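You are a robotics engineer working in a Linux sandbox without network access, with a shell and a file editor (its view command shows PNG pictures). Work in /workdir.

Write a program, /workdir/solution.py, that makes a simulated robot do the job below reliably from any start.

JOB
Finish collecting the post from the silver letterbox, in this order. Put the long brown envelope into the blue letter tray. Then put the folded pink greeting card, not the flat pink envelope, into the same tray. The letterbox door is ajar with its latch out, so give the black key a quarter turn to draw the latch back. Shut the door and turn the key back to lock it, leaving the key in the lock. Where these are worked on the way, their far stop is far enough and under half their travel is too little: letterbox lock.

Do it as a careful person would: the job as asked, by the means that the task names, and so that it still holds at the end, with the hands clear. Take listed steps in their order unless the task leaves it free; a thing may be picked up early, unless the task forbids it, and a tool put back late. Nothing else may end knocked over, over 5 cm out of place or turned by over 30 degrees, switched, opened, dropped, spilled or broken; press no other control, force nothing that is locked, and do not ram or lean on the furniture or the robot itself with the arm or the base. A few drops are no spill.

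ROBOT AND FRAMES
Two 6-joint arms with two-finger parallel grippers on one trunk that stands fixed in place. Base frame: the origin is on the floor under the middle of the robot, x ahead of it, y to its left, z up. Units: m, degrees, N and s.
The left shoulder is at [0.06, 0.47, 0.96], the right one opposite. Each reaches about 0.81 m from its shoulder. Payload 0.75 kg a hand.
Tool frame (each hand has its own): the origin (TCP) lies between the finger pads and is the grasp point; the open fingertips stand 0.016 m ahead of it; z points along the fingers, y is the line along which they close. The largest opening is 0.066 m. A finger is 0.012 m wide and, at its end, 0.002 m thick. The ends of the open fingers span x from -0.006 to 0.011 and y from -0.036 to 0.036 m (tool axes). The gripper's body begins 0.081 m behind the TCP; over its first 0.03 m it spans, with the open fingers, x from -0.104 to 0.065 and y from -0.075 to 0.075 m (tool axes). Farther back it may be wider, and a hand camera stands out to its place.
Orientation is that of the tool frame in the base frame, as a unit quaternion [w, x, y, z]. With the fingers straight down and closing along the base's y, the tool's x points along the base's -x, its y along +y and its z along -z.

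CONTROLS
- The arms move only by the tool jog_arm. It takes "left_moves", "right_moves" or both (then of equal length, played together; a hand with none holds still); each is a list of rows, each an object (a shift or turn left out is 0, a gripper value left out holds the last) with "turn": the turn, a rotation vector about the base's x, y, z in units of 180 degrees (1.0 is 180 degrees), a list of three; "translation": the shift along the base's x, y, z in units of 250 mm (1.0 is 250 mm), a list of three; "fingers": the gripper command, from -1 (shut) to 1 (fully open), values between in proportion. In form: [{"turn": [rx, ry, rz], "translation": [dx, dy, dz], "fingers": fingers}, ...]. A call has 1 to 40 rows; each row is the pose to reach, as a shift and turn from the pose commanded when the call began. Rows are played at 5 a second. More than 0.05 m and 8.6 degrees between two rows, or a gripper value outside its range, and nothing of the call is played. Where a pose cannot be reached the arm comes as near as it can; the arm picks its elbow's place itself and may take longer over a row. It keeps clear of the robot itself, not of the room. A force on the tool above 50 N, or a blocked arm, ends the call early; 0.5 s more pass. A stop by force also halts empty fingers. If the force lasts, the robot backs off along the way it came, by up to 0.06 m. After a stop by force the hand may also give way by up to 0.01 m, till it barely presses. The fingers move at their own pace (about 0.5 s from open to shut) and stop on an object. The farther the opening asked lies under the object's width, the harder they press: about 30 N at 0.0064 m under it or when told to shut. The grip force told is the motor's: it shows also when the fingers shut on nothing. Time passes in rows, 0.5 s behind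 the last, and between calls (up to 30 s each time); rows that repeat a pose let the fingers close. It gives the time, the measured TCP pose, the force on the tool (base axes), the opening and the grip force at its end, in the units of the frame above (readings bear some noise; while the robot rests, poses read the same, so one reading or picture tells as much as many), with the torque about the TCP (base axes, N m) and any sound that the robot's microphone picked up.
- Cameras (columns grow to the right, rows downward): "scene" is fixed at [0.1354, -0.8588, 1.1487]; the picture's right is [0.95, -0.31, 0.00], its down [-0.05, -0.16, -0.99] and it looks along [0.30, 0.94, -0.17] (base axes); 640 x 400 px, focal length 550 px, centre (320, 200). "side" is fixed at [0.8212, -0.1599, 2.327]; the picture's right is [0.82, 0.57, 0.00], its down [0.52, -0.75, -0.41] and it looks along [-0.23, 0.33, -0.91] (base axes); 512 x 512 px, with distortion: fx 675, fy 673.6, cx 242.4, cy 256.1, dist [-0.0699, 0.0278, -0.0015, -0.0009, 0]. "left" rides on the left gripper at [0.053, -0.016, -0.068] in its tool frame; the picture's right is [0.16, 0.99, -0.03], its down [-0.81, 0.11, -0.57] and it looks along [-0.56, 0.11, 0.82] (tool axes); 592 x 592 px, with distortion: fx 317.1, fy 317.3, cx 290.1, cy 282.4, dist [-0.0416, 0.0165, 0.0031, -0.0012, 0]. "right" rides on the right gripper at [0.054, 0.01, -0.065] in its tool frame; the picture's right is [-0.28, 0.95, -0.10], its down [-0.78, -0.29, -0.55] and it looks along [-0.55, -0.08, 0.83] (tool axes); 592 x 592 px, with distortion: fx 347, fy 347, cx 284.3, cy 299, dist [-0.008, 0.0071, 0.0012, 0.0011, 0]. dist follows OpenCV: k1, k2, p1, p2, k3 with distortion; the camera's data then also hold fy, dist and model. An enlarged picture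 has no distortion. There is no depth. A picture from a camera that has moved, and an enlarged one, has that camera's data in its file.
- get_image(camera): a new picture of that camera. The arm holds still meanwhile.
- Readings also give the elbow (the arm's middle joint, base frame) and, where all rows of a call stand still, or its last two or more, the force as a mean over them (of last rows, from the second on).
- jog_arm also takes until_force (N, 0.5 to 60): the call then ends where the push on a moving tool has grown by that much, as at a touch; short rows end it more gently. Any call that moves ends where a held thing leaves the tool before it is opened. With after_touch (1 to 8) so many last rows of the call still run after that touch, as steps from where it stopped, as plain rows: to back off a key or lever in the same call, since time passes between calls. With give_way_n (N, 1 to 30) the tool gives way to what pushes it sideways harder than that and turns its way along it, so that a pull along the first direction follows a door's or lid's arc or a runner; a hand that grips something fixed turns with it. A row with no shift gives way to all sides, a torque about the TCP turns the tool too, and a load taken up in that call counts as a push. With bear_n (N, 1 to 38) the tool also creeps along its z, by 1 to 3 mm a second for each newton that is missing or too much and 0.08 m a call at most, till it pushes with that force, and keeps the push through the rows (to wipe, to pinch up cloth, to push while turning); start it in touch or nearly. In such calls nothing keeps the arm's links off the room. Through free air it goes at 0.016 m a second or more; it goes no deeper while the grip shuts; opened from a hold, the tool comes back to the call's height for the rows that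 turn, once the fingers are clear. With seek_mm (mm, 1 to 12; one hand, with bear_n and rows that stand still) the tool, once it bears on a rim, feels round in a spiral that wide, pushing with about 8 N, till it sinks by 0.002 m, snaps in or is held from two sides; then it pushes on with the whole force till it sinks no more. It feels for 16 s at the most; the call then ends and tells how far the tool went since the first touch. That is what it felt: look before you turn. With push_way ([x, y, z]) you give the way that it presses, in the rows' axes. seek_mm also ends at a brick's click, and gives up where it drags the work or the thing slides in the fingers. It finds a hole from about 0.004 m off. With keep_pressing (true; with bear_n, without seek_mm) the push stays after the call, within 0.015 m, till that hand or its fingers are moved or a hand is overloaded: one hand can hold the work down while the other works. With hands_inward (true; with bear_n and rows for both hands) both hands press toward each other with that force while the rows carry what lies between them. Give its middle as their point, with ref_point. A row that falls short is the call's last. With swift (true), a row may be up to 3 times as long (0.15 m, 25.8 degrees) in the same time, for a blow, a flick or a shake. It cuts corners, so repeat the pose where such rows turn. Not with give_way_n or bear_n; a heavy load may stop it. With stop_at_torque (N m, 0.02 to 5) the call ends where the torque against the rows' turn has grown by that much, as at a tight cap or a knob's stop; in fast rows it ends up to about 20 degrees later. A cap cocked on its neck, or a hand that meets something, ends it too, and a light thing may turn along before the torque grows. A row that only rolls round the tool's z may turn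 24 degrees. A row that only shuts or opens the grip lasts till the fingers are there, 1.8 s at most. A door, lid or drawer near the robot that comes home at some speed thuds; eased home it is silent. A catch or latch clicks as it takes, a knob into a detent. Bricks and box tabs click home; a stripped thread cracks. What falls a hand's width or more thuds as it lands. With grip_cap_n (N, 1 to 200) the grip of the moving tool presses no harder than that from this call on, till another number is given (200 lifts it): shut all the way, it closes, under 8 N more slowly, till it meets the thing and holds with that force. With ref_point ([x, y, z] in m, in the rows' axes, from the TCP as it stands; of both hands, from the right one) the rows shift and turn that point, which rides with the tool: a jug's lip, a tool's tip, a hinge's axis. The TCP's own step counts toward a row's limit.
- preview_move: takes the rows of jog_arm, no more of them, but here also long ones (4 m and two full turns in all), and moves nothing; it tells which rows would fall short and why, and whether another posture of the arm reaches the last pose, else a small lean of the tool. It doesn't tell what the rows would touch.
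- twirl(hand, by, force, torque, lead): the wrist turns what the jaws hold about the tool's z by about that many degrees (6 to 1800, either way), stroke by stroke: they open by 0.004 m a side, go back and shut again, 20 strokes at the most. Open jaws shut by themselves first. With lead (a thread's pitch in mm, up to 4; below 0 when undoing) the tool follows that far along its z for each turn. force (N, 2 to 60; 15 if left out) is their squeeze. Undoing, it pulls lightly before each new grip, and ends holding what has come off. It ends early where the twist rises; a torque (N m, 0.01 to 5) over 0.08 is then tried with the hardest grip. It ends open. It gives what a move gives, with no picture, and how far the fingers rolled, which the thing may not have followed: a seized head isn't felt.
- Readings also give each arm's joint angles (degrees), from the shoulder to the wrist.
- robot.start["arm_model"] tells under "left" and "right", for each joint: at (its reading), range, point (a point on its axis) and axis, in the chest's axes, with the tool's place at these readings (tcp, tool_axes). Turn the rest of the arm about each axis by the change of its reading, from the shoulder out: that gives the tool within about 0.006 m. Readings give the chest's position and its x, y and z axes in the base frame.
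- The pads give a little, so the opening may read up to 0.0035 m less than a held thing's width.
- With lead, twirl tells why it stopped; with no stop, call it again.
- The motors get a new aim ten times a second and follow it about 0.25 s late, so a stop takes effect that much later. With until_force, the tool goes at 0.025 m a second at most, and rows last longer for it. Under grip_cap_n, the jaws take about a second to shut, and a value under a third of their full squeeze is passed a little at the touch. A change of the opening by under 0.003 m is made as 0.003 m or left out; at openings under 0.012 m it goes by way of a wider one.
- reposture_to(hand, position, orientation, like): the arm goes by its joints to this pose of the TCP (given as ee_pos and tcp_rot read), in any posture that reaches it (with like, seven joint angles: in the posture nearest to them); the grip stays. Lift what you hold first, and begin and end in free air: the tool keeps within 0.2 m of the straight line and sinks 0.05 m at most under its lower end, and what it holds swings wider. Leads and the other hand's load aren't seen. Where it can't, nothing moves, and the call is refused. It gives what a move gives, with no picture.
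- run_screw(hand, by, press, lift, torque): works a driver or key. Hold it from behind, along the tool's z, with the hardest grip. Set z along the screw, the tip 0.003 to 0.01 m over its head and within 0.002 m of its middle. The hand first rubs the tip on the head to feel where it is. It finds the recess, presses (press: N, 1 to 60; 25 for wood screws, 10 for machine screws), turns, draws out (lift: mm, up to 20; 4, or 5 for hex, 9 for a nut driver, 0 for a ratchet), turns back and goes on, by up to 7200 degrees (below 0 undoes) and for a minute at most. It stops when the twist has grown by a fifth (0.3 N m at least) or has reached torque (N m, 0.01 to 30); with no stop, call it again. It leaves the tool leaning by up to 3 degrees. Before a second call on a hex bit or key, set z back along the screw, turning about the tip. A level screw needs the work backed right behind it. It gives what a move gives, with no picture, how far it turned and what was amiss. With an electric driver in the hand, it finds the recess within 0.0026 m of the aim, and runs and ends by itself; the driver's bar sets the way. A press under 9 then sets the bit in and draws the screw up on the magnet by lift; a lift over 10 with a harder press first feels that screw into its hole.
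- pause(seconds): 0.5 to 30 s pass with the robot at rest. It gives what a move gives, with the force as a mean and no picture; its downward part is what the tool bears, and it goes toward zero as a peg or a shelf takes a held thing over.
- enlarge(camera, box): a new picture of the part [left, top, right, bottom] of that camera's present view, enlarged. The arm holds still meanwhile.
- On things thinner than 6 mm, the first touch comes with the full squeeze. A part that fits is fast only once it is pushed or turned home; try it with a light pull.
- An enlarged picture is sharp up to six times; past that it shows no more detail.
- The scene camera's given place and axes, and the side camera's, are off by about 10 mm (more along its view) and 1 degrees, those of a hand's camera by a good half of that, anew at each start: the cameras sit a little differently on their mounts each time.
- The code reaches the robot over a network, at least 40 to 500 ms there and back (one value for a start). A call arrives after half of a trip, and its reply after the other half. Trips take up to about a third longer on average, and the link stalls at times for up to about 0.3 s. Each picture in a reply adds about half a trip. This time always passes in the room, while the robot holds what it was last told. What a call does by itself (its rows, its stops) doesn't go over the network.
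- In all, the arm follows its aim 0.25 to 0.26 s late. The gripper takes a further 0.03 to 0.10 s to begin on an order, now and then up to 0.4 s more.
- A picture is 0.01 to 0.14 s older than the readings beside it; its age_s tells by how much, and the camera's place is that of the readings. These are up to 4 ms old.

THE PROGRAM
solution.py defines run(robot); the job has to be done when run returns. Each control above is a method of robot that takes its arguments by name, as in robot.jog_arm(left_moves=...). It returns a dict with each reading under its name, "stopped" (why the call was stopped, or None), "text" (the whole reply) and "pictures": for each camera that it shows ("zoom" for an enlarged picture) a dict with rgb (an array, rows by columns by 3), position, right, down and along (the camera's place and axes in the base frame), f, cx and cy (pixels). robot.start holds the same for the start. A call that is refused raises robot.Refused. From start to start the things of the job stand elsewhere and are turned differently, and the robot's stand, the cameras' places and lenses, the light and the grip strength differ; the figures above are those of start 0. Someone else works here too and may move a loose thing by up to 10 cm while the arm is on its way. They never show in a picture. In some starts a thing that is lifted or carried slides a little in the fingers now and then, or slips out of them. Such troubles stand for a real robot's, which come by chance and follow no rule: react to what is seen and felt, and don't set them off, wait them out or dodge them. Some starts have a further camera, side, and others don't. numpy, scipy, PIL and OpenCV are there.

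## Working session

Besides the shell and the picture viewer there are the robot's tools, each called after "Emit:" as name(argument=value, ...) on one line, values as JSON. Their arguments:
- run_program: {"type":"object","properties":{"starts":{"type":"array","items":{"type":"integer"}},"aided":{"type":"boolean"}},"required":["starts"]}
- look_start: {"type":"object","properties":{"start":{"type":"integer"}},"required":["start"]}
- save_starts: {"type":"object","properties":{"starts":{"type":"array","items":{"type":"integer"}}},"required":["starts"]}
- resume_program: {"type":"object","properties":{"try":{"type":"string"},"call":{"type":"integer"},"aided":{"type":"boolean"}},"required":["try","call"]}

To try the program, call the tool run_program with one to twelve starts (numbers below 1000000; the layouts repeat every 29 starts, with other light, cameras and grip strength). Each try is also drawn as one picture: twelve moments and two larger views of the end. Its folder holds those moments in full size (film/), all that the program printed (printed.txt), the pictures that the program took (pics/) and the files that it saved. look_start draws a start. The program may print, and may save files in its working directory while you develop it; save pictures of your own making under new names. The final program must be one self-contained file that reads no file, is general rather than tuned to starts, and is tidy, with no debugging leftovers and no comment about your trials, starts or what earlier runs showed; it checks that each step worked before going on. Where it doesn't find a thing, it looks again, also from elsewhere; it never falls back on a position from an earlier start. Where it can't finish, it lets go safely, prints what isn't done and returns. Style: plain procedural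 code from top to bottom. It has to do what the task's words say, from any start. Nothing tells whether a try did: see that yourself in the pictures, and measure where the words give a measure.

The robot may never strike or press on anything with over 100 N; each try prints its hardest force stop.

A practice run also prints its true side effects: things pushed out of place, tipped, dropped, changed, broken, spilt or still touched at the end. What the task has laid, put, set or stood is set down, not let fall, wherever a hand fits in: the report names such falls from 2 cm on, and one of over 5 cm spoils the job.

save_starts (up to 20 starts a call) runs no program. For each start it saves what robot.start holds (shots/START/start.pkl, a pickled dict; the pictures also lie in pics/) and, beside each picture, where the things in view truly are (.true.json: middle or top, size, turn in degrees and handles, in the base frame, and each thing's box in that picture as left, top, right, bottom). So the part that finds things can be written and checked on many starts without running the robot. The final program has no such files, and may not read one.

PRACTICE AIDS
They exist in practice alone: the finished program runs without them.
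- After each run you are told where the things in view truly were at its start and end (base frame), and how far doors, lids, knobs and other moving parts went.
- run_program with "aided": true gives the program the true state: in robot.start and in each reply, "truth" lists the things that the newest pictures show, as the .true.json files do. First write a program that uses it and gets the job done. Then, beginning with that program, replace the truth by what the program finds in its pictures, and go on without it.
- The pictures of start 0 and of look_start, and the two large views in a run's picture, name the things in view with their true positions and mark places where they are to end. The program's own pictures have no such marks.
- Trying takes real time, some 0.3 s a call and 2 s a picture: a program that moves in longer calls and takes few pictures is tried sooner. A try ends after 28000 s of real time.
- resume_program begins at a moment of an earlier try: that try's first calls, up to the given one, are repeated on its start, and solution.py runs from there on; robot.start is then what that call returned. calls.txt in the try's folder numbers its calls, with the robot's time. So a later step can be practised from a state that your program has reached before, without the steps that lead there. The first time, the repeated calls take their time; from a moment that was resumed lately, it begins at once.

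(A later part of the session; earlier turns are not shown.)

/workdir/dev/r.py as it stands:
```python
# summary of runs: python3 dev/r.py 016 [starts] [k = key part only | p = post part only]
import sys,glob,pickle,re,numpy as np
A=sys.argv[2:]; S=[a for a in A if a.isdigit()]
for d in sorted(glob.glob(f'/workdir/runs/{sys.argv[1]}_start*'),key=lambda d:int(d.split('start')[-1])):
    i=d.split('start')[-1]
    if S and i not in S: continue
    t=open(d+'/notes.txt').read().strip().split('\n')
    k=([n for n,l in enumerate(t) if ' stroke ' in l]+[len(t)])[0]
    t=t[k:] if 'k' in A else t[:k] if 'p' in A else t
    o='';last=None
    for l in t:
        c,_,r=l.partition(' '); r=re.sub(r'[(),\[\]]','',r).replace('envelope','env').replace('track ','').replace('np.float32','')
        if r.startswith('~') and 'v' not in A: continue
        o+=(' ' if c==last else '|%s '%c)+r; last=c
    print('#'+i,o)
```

Emit:
run_program(starts=[4003,5011,5012,5013,5014,5015,5016], aided=true)

```text
start 4003: the program ran to its end; ended at 298 s after 123 calls; force stops 0; side effects: none; picture: runs/056_start4003/film.png
truly, at the start (base frame, m): brown envelope middle [0.663, -0.139, 1.042], turned -96.0 degrees; in tray middle [0.472, 0.233, 0.773], turned 60.0 degrees; greeting card middle [0.384, -0.302, 0.817], turned -13.0 degrees; letterbox lock middle [0.538, -0.216, 0.887], turned to 0.0 degrees (shut 0.0, open 90.0); letterbox door middle [0.567, -0.153, 0.882], turned to 25.0 degrees (shut 0.0, open 112.0); black key middle [0.528, -0.2, 0.887], turned -31.0 degrees
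truly, at the end (base frame, m): brown envelope middle [0.497, 0.221, 0.744], turned -16.0 degrees; in tray middle [0.472, 0.233, 0.773], turned 60.0 degrees; greeting card middle [0.465, 0.216, 0.774], turned 33.0 degrees; letterbox lock middle [0.614, -0.238, 0.887], turned to 0.0 degrees (shut 0.0, open 90.0); letterbox door middle [0.607, -0.169, 0.882], turned to 0.1 degrees (shut 0.0, open 112.0)
truly, parts that move: letterbox lock turns from 0 (shut) to 90 (open) degrees: 0 at the start, 0 to 90 on the way, 0 at the end; letterbox door turns from 0 (shut) to 112 (open) degrees: 25 at the start, -0 to 25 on the way, 0.1 at the end

start 5011: the program ran to its end; ended at 198 s after 93 calls; force stops 0; side effects: none; picture: runs/056_start5011/film.png
truly, at the start (base frame, m): brown envelope middle [0.667, 0.157, 1.08], turned -89.0 degrees; in tray middle [0.421, 0.373, 0.801], turned 6.0 degrees; greeting card middle [0.302, -0.191, 0.846], turned 77.0 degrees; letterbox lock middle [0.548, 0.061, 0.919], turned to 0.0 degrees (shut 0.0, open 90.0); letterbox door middle [0.57, 0.13, 0.914], turned to 25.0 degrees (shut 0.0, open 112.0); black key middle [0.536, 0.076, 0.919], turned -24.0 degrees
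truly, at the end (base frame, m): brown envelope middle [0.412, 0.34, 0.771], turned -100.0 degrees; in tray middle [0.421, 0.373, 0.801], turned 6.0 degrees; greeting card middle [0.451, 0.318, 0.801], turned 77.0 degrees; letterbox door middle [0.612, 0.122, 0.914], turned to 0.1 degrees (shut 0.0, open 112.0)
truly, parts that move: letterbox lock turns from 0 (shut) to 90 (open) degrees: 0 at the start, 0 to 90 on the way, 0 at the end; letterbox door turns from 0 (shut) to 112 (open) degrees: 25 at the start, -0 to 25 on the way, 0.1 at the end

start 5012: the program ran to its end; ended at 278 s after 127 calls; force stops 0; side effects: none; picture: runs/056_start5012/film.png
truly, at the start (base frame, m): brown envelope middle [0.664, -0.078, 0.95], turned -92.0 degrees; in tray middle [0.525, 0.284, 0.706], turned 85.0 degrees; greeting card middle [0.304, -0.286, 0.745], turned 95.0 degrees; letterbox lock middle [0.555, -0.154, 0.809], turned to 0.0 degrees (shut 0.0, open 90.0); letterbox door middle [0.578, -0.095, 0.805], turned to 25.0 degrees (shut 0.0, open 112.0); black key middle [0.546, -0.14, 0.809], turned -27.0 degrees; letterbox middle [0.653, -0.104, 0.812], turned -92.0 degrees
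truly, at the end (base frame, m): brown envelope middle [0.572, 0.277, 0.679], turned -6.0 degrees; in tray middle [0.525, 0.284, 0.706], turned 85.0 degrees; greeting card middle [0.571, 0.295, 0.706], turned -74.0 degrees; letterbox lock middle [0.625, -0.169, 0.809], turned to 0.1 degrees (shut 0.0, open 90.0); letterbox door middle [0.617, -0.106, 0.805], turned to 0.2 degrees (shut 0.0, open 112.0)
truly, parts that move: letterbox lock turns from 0 (shut) to 90 (open) degrees: 0 at the start, 0 to 90 on the way, 0.1 at the end; letterbox door turns from 0 (shut) to 112 (open) degrees: 25 at the start, -0 to 25 on the way, 0.2 at the end

start 5013: the program ran to its end; ended at 272 s after 124 calls; force stops 0; side effects: none; picture: runs/056_start5013/film.png
truly, at the start (base frame, m): brown envelope middle [0.67, -0.081, 0.939], turned -85.0 degrees; in tray middle [0.582, 0.216, 0.696], turned -152.0 degrees; greeting card middle [0.446, -0.282, 0.735], turned 81.0 degrees; letterbox lock middle [0.572, -0.168, 0.799], turned to 0.0 degrees (shut 0.0, open 90.0); letterbox door middle [0.587, -0.108, 0.795], turned to 25.0 degrees (shut 0.0, open 112.0); black key middle [0.561, -0.157, 0.799], turned -20.0 degrees
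truly, at the end (base frame, m): brown envelope middle [0.589, 0.176, 0.67], turned -73.0 degrees; in tray middle [0.582, 0.216, 0.696], turned -152.0 degrees; greeting card middle [0.607, 0.198, 0.697], turned -143.0 degrees; letterbox lock middle [0.642, -0.174, 0.799], turned to 0.1 degrees (shut 0.0, open 90.0); letterbox door middle [0.628, -0.113, 0.795], turned to 0.2 degrees (shut 0.0, open 112.0)
truly, parts that move: letterbox lock turns from 0 (shut) to 90 (open) degrees: 0 at the start, 0 to 90 on the way, 0.1 at the end; letterbox door turns from 0 (shut) to 112 (open) degrees: 25 at the start, -0 to 25 on the way, 0.2 at the end

start 5014: the program ran to its end; ended at 247 s after 128 calls; force stops 0; side effects: none; picture: runs/056_start5014/film.png
truly, at the start (base frame, m): brown envelope middle [0.636, -0.134, 0.948], turned -93.0 degrees; in tray middle [0.516, 0.169, 0.702], turned 178.0 degrees; greeting card middle [0.369, -0.207, 0.741], turned 25.0 degrees; letterbox lock middle [0.525, -0.207, 0.806], turned to 0.0 degrees (shut 0.0, open 90.0); letterbox door middle [0.549, -0.149, 0.801], turned to 25.0 degrees (shut 0.0, open 112.0); black key middle [0.515, -0.194, 0.806], turned -28.0 degrees; letterbox middle [0.625, -0.161, 0.809], turned -93.0 degrees
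truly, at the end (base frame, m): brown envelope middle [0.511, 0.131, 0.675], turned -103.0 degrees; in tray middle [0.516, 0.169, 0.702], turned 178.0 degrees; greeting card middle [0.526, 0.155, 0.702], turned -174.0 degrees; letterbox lock middle [0.593, -0.222, 0.806], turned to 0.0 degrees (shut 0.0, open 90.0); letterbox door middle [0.589, -0.159, 0.801], turned to 0.0 degrees (shut 0.0, open 112.0)
truly, parts that move: letterbox lock turns from 0 (shut) to 90 (open) degrees: 0 at the start, 0 to 90 on the way, 0 at the end; letterbox door turns from 0 (shut) to 112 (open) degrees: 25 at the start, -0 to 25 on the way, 0 at the end

start 5015: the program ran to its end; ended at 266 s after 106 calls; force stops 0; side effects: none; picture: runs/056_start5015/film.png
truly, at the start (base frame, m): brown envelope middle [0.448, 0.499, 0.957], turned -46.0 degrees; in tray middle [0.153, 0.638, 0.71], turned 79.0 degrees; greeting card middle [0.493, 0.233, 0.75], turned 78.0 degrees; letterbox lock middle [0.426, 0.368, 0.815], turned to 0.0 degrees (shut 0.0, open 90.0); letterbox door middle [0.4, 0.425, 0.81], turned to 25.0 degrees (shut 0.0, open 112.0); black key middle [0.41, 0.37, 0.815], turned 19.0 degrees; letterbox middle [0.46, 0.473, 0.818], turned -46.0 degrees
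truly, at the end (base frame, m): brown envelope middle [0.113, 0.675, 0.684], turned 167.0 degrees; in tray middle [0.153, 0.638, 0.71], turned 79.0 degrees; greeting card middle [0.135, 0.602, 0.711], turned -16.0 degrees; letterbox lock middle [0.486, 0.407, 0.815], turned to 0.0 degrees (shut 0.0, open 90.0); letterbox door middle [0.437, 0.448, 0.81], turned to 0.0 degrees (shut 0.0, open 112.0); letterbox middle [0.467, 0.477, 0.818], turned -46.0 degrees
truly, parts that move: letterbox lock turns from 0 (shut) to 90 (open) degrees: 0 at the start, 0 to 90 on the way, 0 at the end; letterbox door turns from 0 (shut) to 112 (open) degrees: 25 at the start, -0 to 25 on the way, 0 at the end; letter scale tare button slides from 0 (shut) to 2 (open) mm: -0 at the start, -0 to -0 on the way, -0 at the end

start 5016: the program ran to its end; ended at 458 s after 173 calls; force stops 0; side effects: brown envelope was let fall 3 cm into its place; picture: runs/056_start5016/film.png
truly, at the start (base frame, m): brown envelope middle [0.621, -0.248, 1.051], turned -135.0 degrees; in tray middle [0.657, 0.212, 0.779], turned -4.0 degrees; greeting card middle [0.336, -0.13, 0.823], turned -110.0 degrees; letterbox lock middle [0.474, -0.228, 0.894], turned to 0.0 degrees (shut 0.0, open 90.0); letterbox door middle [0.537, -0.197, 0.889], turned to 25.0 degrees (shut 0.0, open 112.0); black key middle [0.476, -0.209, 0.894], turned -70.0 degrees; letterbox middle [0.59, -0.263, 0.898], turned -135.0 degrees
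truly, at the end (base frame, m): brown envelope middle [0.661, 0.252, 0.749], turned 83.0 degrees; in tray middle [0.655, 0.207, 0.779], turned -4.0 degrees; greeting card middle [0.624, 0.145, 0.779], turned -30.0 degrees; letterbox lock middle [0.491, -0.248, 0.894], turned to 0.3 degrees (shut 0.0, open 90.0); letterbox door middle [0.548, -0.207, 0.889], turned to 11.0 degrees (shut 0.0, open 112.0)
truly, parts that move: letterbox lock turns from 0 (shut) to 90 (open) degrees: 0 at the start, 0 to 0.3 on the way, 0.3 at the end; letterbox door turns from 0 (shut) to 112 (open) degrees: 25 at the start, 11 to 25 on the way, 11 at the end
Not done: the letterbox isn't seen to be shut and locked with its key in
```

```bash
cd /workdir && python3 dev/g.py 056; sed -i "s/armed=False; nx=entry(L,e\['call'\]+1)/armed=False; e=entry(L,e['call']+(sys.argv[1]=='C' and run>'055')); nx=entry(L,e['call']+1)/" dev/a48.py; python3 dev/a48.py C 056
```

```text
4003/1  12El 31Cr 52Cl 83K 105K | box 4mm +5 -4,0 t2
5011/23  12El 30Cl 57K 75K | box 2mm +1 -2,0 t2
5012/24  12El 31Cr 52Cl 89K 109K | box 5mm +4 -4,0 t2
5013/25  12El 34Cr 56Cl 85K 105K | box 6mm +3 -2,-1 t2
5014/26  12El 32Cr 54Cl 90K 110K | box 7mm +1 -2,0 t2
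5015/27  14El 32Cl 57P 69K 88K | box 8mm +1 -3,0 t2
5016/28  12Er 31El 51Cl 78K 90K 102K 115K 127K 139K 154K 167K END the letterbox isn't seen to be shut and locked with its key in L0.3 D11.0 -2,0 t2 | box 6mm -4 -2,0 t2
056 4003 g6 F33 w0.6/0.6 d19(-1) s0,-1 t1 | 4003 g12 F33 w0.6/0.6 d17(-1) s1,1 t1 | 5011 g18 F22 w1.0/1.0 d16(+2) s2,-0 t1 | 5012 g6 F33 w0.6/0.6 d9(+7) s1,-2 t1 | 5012 g30 F33 w0.8/0.8 d12(+5) s1,-0 t2 | 5013 g30 F33 w0.8/0.8 d18(+2) s1,-1 t2 | 5013 g30 F34 w0.8/0.8 d18(+1) s2,-3 t3 | 5014 g31 F27 w0.9/0.9 d19(-0) s0,-1 t1 | 5014 g30 F27 w0.9/0.9 d15(+2) s1,-1 t3 | 5015 g7 F33 w0.6/0.6 d16(+0) s1,0 t1 | 5016 g4 F29 w0.9/0.9 d33(-14) s5,-1 t12 | 
```

```bash
cd /workdir && python3 dev/r.py 056 5016 k
```

```text
#5016 |69 stroke right 12 12 0 0 125 1.9 ajar 25.0|72 door 0.87 4 5 -6 1 0 0 chi2 BOX 25.0 4.4 L0.0 D25.0 stroke right 12 12 0 0 125 2.0 ajar 25.0|75 door 0.77 11 2 1 1 0 1 chi0 KEY 3 15 L0.0 D25.0|78 held 0.0219 0.0|82 door 0.77 3 2 0 1 0 2 chi0 KEY 3 15 L0.0 D22.2 s-1/1 stroke right 6 6 0 0 125 1.9 ajar 24.7|84 door 0.89 -8 1 -5 1 0 -1 chi1 BOX 23.0 3.8 L0.0 D22.2 stroke right 12 12 0 0 125 2.0 ajar 23.0|87 door 0.76 10 1 2 1 0 1 chi0 KEY 3 15 L0.0 D22.2|90 held 0.0222 0.0|94 door 0.76 3 1 0 0 0 1 chi0 KEY 3 15 L0.1 D20.2 s-1/1 stroke right 6 6 0 0 125 1.5 ajar 22.8|96 door 0.87 -9 1 -4 1 0 -1 chi1 BOX 20.5 5.0 L0.1 D20.2 stroke right 6 6 0 0 125 1.8 ajar 20.5|99 door 0.74 10 -1 1 0 0 1 chi0 KEY 3 15 L0.1 D20.2|102 held 0.0222 0.0|106 door 0.75 3 1 0 0 0 2 chi0 KEY 3 15 L0.1 D17.9 s2/1 stroke right 6 6 0 0 125 1.3 ajar 20.4|108 door 0.88 -9 3 -4 1 0 0 chi1 BOX 19.0 5.2 L0.1 D17.9 stroke right 6 6 0 0 125 1.7 ajar 19.0|111 door 0.71 10 -1 2 0 0 1 chi0 KEY 3 16 L0.1 D17.9|115 held 0.0222 0.0|119 door 0.75 3 1 0 0 0 1 chi0 KEY 3 15 L0.1 D17.0 s0/1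 stroke right 6 6 0 0 125 1.4 ajar 18.9|121 door 0.87 -9 2 -5 0 0 0 chi1 BOX 17.5 5.3 L0.1 D17.0 stroke right 6 6 0 0 125 1.9 ajar 17.5|124 door 0.75 11 0 1 0 0 1 chi0 KEY 3 16 L0.2 D17.0|127 held 0.0222 0.0|131 door 0.74 4 1 0 0 0 1 chi0 KEY 0 15 L0.2 D15.2 s-0/1 stroke right 6 6 0 0 125 1.4 ajar 17.5|133 door 0.89 -8 2 -4 1 0 0 chi1 BOX 14.5 6.0 L0.2 D15.2 stroke right 6 6 0 0 125 1.9 ajar 14.5|136 door 0.73 9 -1 1 0 0 1 chi0 KEY 3 15 L0.2 D15.2|139 held 0.0225 0.0|143 door 0.74 2 1 0 0 0 1 chi0 KEY 0 16 L0.2 D13.7 s-1/1 stroke right 0 0 0 0 125 1.4 ajar 14.5|146 door 0.9 -7 3 -1 0 0 0 chi0 BOX 13.0 4.2 L0.2 D13.7 stroke right 0 0 0 0 125 1.7 ajar 13.0|150 door 0.74 8 -4 0 0 0 1 chi0 KEY 0 15 L0.2 D13.7|154 held 0.0225 0.0|158 door 0.74 4 1 0 0 0 1 chi0 KEY 0 15 L0.2 D12.1 s-1/1 stroke right 0 0 0 0 125 1.2 ajar 13.0|160 door 0.9 -8 5 -1 0 0 0 chi0 BOX 13.5 7.3 L0.2 D12.1 stroke right 0 0 0 0 125 1.4 ajar 13.5|164 door 0.73 8 -4 0 0 0 1 chi0 KEY 0 15 L0.2 D12.1|167 held 0.0225 0.0|171 door 0.72 2 1 0 0 0 1 chi0 KEY 0 15 L0.2 D11.0 s-3/1|173 END the letterbox isn't seen to be shut and locked with its key in L0.3 D11.0 -20 t2
```

```bash
cd /workdir && wc -l src/*.py && cat src/p7_lock.py src/p9_run.py
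```

```text
  288 src/p1_arm.py
  128 src/p2_shapes.py
  307 src/p3_see.py
  132 src/p4_things.py
  321 src/p5_plan.py
  265 src/p6_post.py
  238 src/p7_lock.py
   30 src/p9_run.py
 1709 total


# ---------------------------------------------------------------- the lock

LATCH_OUT, LATCH_IN = 0, 90  # the lock's two stops
WORKING_ANGLES = {LATCH_IN: (16, 12, 20), LATCH_OUT: (-1.2,)}  # the door's, for turning to each stop
STIFF_PRY = 14  # a lock that twists the bow this far between the fingers is stiff


def ajar():
    return wrap(heading(scene["box"][:, 0]) - heading(scene["door"][:, 0]))


def box_behind(door, angle):
    """The box's pose if its door stands ajar by that angle."""
    return door @ shift(*scene["scale"] * DOOR_HINGE) @ turn(Z, angle) @ shift(*-scene["scale"] * BOX_HINGE)


def expect_door(door, angle):
    suppose("door", door)
    scene["box"] = box_behind(scene["door"], angle)


def observe_door(view):
    """Learn the door's place from a view. Returns its pose as that view shows it, or None."""
    angle = ajar()
    guesses = [swung(scene["door"], swing) for swing in (0, 12, -12, -24)]
    guesses += [scene["door"] @ shift(x, y) for x in (-0.06, 0.06) for y in (0, -0.08, 0.08)]
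    for guess in guesses:
        door, match, quality = find_door(view, guess)
        note("door", round(quality, 2), six(scene["door"], door))
        if quality > 0.63:
            expect_door(door, angle)
            learn({"view": view, "name": "door", "match": match, "pose": door})
            place_view(view)
            return find_door(view, scene["door"])[0]
    return None


def observe_box(view, door):
    """Learn the box's heading: that along which the lines on its top run. Returns whether they show."""
    light = np.log(view["smooth"].mean(axis=2) + 15)
    hidden = np.float32(view["blind"] | grow(silhouette(view, door, [scene["scale"] * box_corners(*DOOR_EXTENT)]), 3))
    x, y = np.meshgrid(np.arange(-0.1, 0.07, 0.001), np.linspace(-0.08, 0.08, 50))
    top = scene["scale"] * np.stack([x, y, 0 * x + BOX_HALF[2]], axis=-1)
    angles, scores = np.arange(-6, 60, 0.5), []
    for angle in angles:
        pixels = project(view, apply(box_behind(door, angle), top))
        slopes = np.clip(np.gradient(sample(light, pixels), axis=1), -0.08, 0.08) * (sample(hidden, pixels, 1.0) == 0)
        scores.append(np.sum(slopes.mean(axis=0) ** 2))
    note("BOX", angles[np.argmax(scores)], "%.1f" % (max(scores) / np.median(scores)), state())
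    if max(scores) < 2.7 * np.median(scores):
        return False
    scene["box"] = box_behind(scene["door"], angles[np.argmax(scores)])
    return True


def observe_key(view, door):
    """Learn the key's twist from its dark bow. Returns whether the bow shows in front of the lock."""
    rim = BOW_RADIUS * turn(Z, range(0, 360, 20))[:, :3, 0]
    bow = scene["scale"] * (KEY_BOW + np.vstack([rim + [0, 0, side * BOW_THICKNESS / 2] for side in (-1, 1)]))
    middle = apply(door, bow.mean(axis=0))
    zoom = 3000 * np.linalg.norm(middle - view["pose"][:3, 3]) / view["lens"][0, 0]
    warp = np.diag([zoom, zoom, 1])
    warp[:2, 2] = 80 - zoom * project(view, middle)
    dark = cv2.warpAffine(-brightness(view), warp[:2], (160, 160), borderMode=cv2.BORDER_REPLICATE)
    crop = dict(view, lens=warp @ view["lens"], rgb=dark)
    scores = {}
    for twist in range(-30, 121, 3):
        shape = np.float32(silhouette(crop, door @ turn(X, twist), [bow]))[3:-3, 3:-3]
        shape -= cv2.GaussianBlur(shape, (0, 0), 6)
        scores[twist] = cv2.matchTemplate(dark, shape, cv2.TM_CCORR).max() / (np.linalg.norm(shape) + 1e-6)
    key["twist"] = max(scores, key=scores.get)
    note("KEY", key["twist"], round(max(scores.values())), state())
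    return scores[key["twist"]] > 8


def look_at_letterbox(robot, plan):
    """Look down on the letterbox with the hand of a plan. Returns whether it was found."""
    hand = plan["hand"]
    park(robot, OTHER[hand])
    corners = apply(scene["box"], scene["scale"] * box_corners((-0.09, -0.09, -0.07), (0.03, 0.09, 0.14)))
    found = False
    for posture, eye in ((plan["joints"][0], (-0.27, 0, 0.27)), (overlooking(hand, corners[0]), (-0.27, 0, 0.3)),
                         (overlooking(hand, corners[0]), (-0.35, -0.08, 0.33))):
        travel(robot, hand, viewpoint(open_views[hand], corners, posture, eye=apply(scene["box"], eye)),
               opening=FULL_OPENING)
        view = take_view(robot, hand)
        door = observe_door(view)
        found |= door is not None
        if door is not None and observe_box(view, door):
            break
    return found


def look_at_key(robot, hand):
    """Look at door and key from close by. Returns the door's pose as seen, or None."""
    view = take_view(robot, hand)
    door = observe_door(view)
    if door is None or not observe_key(view, door):
        return None
    return shift(*door[:3, 3]) @ turn(Z, heading(scene["door"][:, 0]))


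def push_door(robot, plan):
    """Swing the door by pushing it with the fingertips."""
    hand, pushed = plan["hand"], swung(scene["door"], plan["swing"])
    before = scene["door"] @ shift(-0.03) @ plan["grip"]
    note("push", hand, round(plan["cost"], 1), plan["index"])
    if travel(robot, hand, plan["joints"][0], opening=0.0) and settle(robot, hand, before, 0.004):
        glide(robot, hand, pushed @ plan["grip"], 0.004)
        expect_door(pushed, ajar() - plan["swing"])
        glide(robot, hand, before, 0.006)


def pry_angle(hand, thickness):
    """How far the hand is twisted against the bow, by how far the bow has pried the fingers open."""
    return np.interp(arms[hand]["opening"] - thickness, (0, 0.001, 0.003, 0.007, 0.012), (0, 13, 19, 32, 44))


def let_go(robot, hand):
    """Open the fingers round the key.

    Near the locked position the key is free to rattle out, so the upper finger beds it in its slot.
    """
    if key["twist"] < 20:
        held = arms[hand]["pose"]
        for opening, lower in ((0.0, 0.005), (0.005, 0.0055), (0.0085, 0.0065)):
            glide(robot, hand, shift(z=-lower) @ held, 0.004, opening)
        glide(robot, hand, held, 0.0007)


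def twist_to(robot, plan, twist, lags, swing=0.0):
    """Twist the pinched key, swinging the door meanwhile. Returns whether the move ran to its end.

    The move is brisk, because the letterbox creeps about for as long as a stiff lock rocks it.
    """
    hand, door, lean = plan["hand"], scene["door"], plan["lean"]
    arm = arms[hand]
    start = key["twist"] + difference(key_pose(door, key["twist"], lean), arm["pose"])[1] @ door[:3, 0]
    span, key["twist"] = abs(twist - start), twist
    poses = np.array([key_pose(swung(door, part * swing), start + part * (twist - start), lean,
                               lag=np.interp(part * span, (0, min(span, 50)), lags))
                      for part in np.linspace(0, 1, int(span / 7) + 2)])
    poses[:, :3, 3] += arm["pose"][:3, 3] - poses[0, :3, 3]
    path = np.unwrap(joints_for(hand, poses, np.sign(arm["joints"][4])), period=360, axis=0)
    return follow(robot, hand, arm["joints"] + path[1:] - path[0], swift=True)


def twist_key(robot, plan, stop):
    """Turn the pinched key to a stop, unless it jams, and untwist. Returns whether it got there."""
    hand, way = plan["hand"], np.sign(stop - 45)
    thickness, pry = arms[hand]["opening"], 0
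    lack = way * (stop - key["twist"]) + KEY_PLAY + key.get("pry", 0)  # what the lock still has to turn
    step = 150 if key.get("pry", 0) > STIFF_PRY else 52
    while True:
        step = min(step, lack + 5, way * (plan["reach"] - key["twist"]))
        pressing = min(step / 60, 1.5) if stop == LATCH_OUT and lack > 35 else 0  # till the latch is behind the frame
        if not twist_to(robot, plan, key["twist"] + way * step, (way * pry, way * key.get("pry", 0)), pressing):
            return False
        pry = pry_angle(hand, thickness)
        note("t%.0f w%.1f" % (key["twist"], arms[hand]["opening"] * 1000), state())
        lack = way * (stop - key["twist"]) + KEY_PLAY + key.setdefault("pry", pry)
        if lack < -2 or pry > max(key["pry"] + 7, STIFF_PRY) or way * (plan["reach"] - key["twist"]) < 1:
            break
        step = 150 if key["pry"] > STIFF_PRY else 20
    if twist_to(robot, plan, stop if lack < 4 else key["twist"] - way * (KEY_PLAY + pry), (way * pry, 0)):
        let_go(robot, hand)
    return lack < 4


def stroke(robot, plan, door, stop):
    """Pinch the key, swing the door by it as planned, turn it and let go. Returns if it met the stop."""
    hand, lean, turned = plan["hand"], plan["lean"], False
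    set_opening(robot, hand, 0.035)
    if settle(robot, hand, key_pose(door, key["twist"], lean), 0.001):
        set_opening(robot, hand, 0.0)
        note("held", arms[hand]["opening"], 1000 * key["aside"])
        if 0.002 < arms[hand]["opening"] < 0.008:
            door = swung(door, plan["swing"])
            expect_door(door, max(0, ajar() - plan["swing"]))
            if glide(robot, hand, key_pose(door, key["twist"], lean), 0.004):
                turned = twist_key(robot, plan, stop)
        set_opening(robot, hand, 0.025 if arms[hand]["opening"] > 0.002 else 0.016)
    glide(robot, hand, arms[hand]["pose"] @ shift(z=-KEY_READY), 0.006)
    set_opening(robot, hand, FULL_OPENING)
    return turned


def plan_turning(stop):
    """The next move towards having the lock at a stop and the door as that needs: a stroke or a push."""
    door, angles = scene["door"], WORKING_ANGLES[stop]
    goal = stop + np.sign(stop - 45) * (KEY_PLAY + key.get("pry", 28) + 10)
    plans = [plan_stroke(door, max(0, ajar() - angle), key["twist"], goal) for angle in angles]
    plan = min(plans, key=lambda plan: plan["cost"] - 0.6 * (plan is plans[0]))
    note("stroke", plan["hand"], plan["lean"], round(plan["reach"]), round(plan["cost"], 1), "ajar", round(ajar(), 1))
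    swing = ajar() - max(0, min(angles) - 2)
    if swing > 7 and plan["cost"] > PUSH_COST + plan_stroke(swung(door, swing), 0, key["twist"], goal)["cost"]:
        return plan_push(door, swing)
    return plan


def turn_key(robot, stop):
    """Turn the key to a stop, with the door swung as that needs. Returns whether it is seen to stand there."""
    for _ in range(8):
        if not look_at_letterbox(robot, plan_turning(stop)):
            return False
        plan = plan_turning(stop)
        hand, planned = plan["hand"], key["twist"]
        if plan["cost"] >= IMPOSSIBLE:
            return False
        park(robot, OTHER[hand])
        if "grip" in plan:
            push_door(robot, plan)
        elif travel(robot, hand, plan["joints"][0], opening=FULL_OPENING):
            settle(robot, hand, key_pose(scene["door"], planned, plan["lean"], KEY_READY), 0.003)
            door = look_at_key(robot, hand)
            if door is not None and abs(key["twist"] - planned) < 20:
                turned = stroke(robot, plan, door, stop)
                door = look_at_key(robot, hand)
                if door is not None:
                    slide = apply(inverse(arms[hand]["pose"]) @ door, scene["scale"] * KEY_BOW)[0]
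                    note("s%.0f/1" % (1000 * slide))
                    if turned and abs(key["twist"] - stop) < 13:
                        return True
                    key["aside"] = np.clip(key["aside"] + 0.001 * np.sign(slide) * (abs(slide) > 0.008), -0.002, 0.001)
    return False


def lock_letterbox(robot):
    """Draw the latch back, shut the door and lock it. Returns whether it is seen shut with the key in."""
    for _ in range(2):
        if not (turn_key(robot, LATCH_IN) and turn_key(robot, LATCH_OUT)
                and look_at_letterbox(robot, plan_turning(LATCH_OUT))):
            return False
        if ajar() < 4:
            return True
    return False


# ---------------------------------------------------------------- the job

def do_job(robot):
    """Work through the steps in their order. Returns what isn't done, or None."""
    views = get_ready(robot)
    if not find(robot, ["envelope"], views):
        return "the brown envelope wasn't found, so nothing was begun"
    place_letterbox()
    if not (find(robot, ["card"], views) and find(robot, ["tray"], views)):
        return "the card or the tray wasn't found, so nothing was begun"
    place_letterbox()
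    note("survey", round(scene["scale"], 3), round(scene["desk"], 3))
    if not put_in_tray(robot, ["envelope"]):
        return "the envelope and the card aren't in the tray, and the letterbox isn't locked"
    if not put_in_tray(robot, ["card", "fallen card"]):
        return "the card isn't in the tray, and the letterbox isn't locked"
    if not lock_letterbox(robot):
        return "the letterbox isn't seen to be shut and locked with its key in"
    return None


def run(robot):
    undone = do_job(robot)
    for hand in HANDS:
        park(robot, hand)
    note("END", undone, state(), ks())
    if undone:
        print("Not done:", undone)
```

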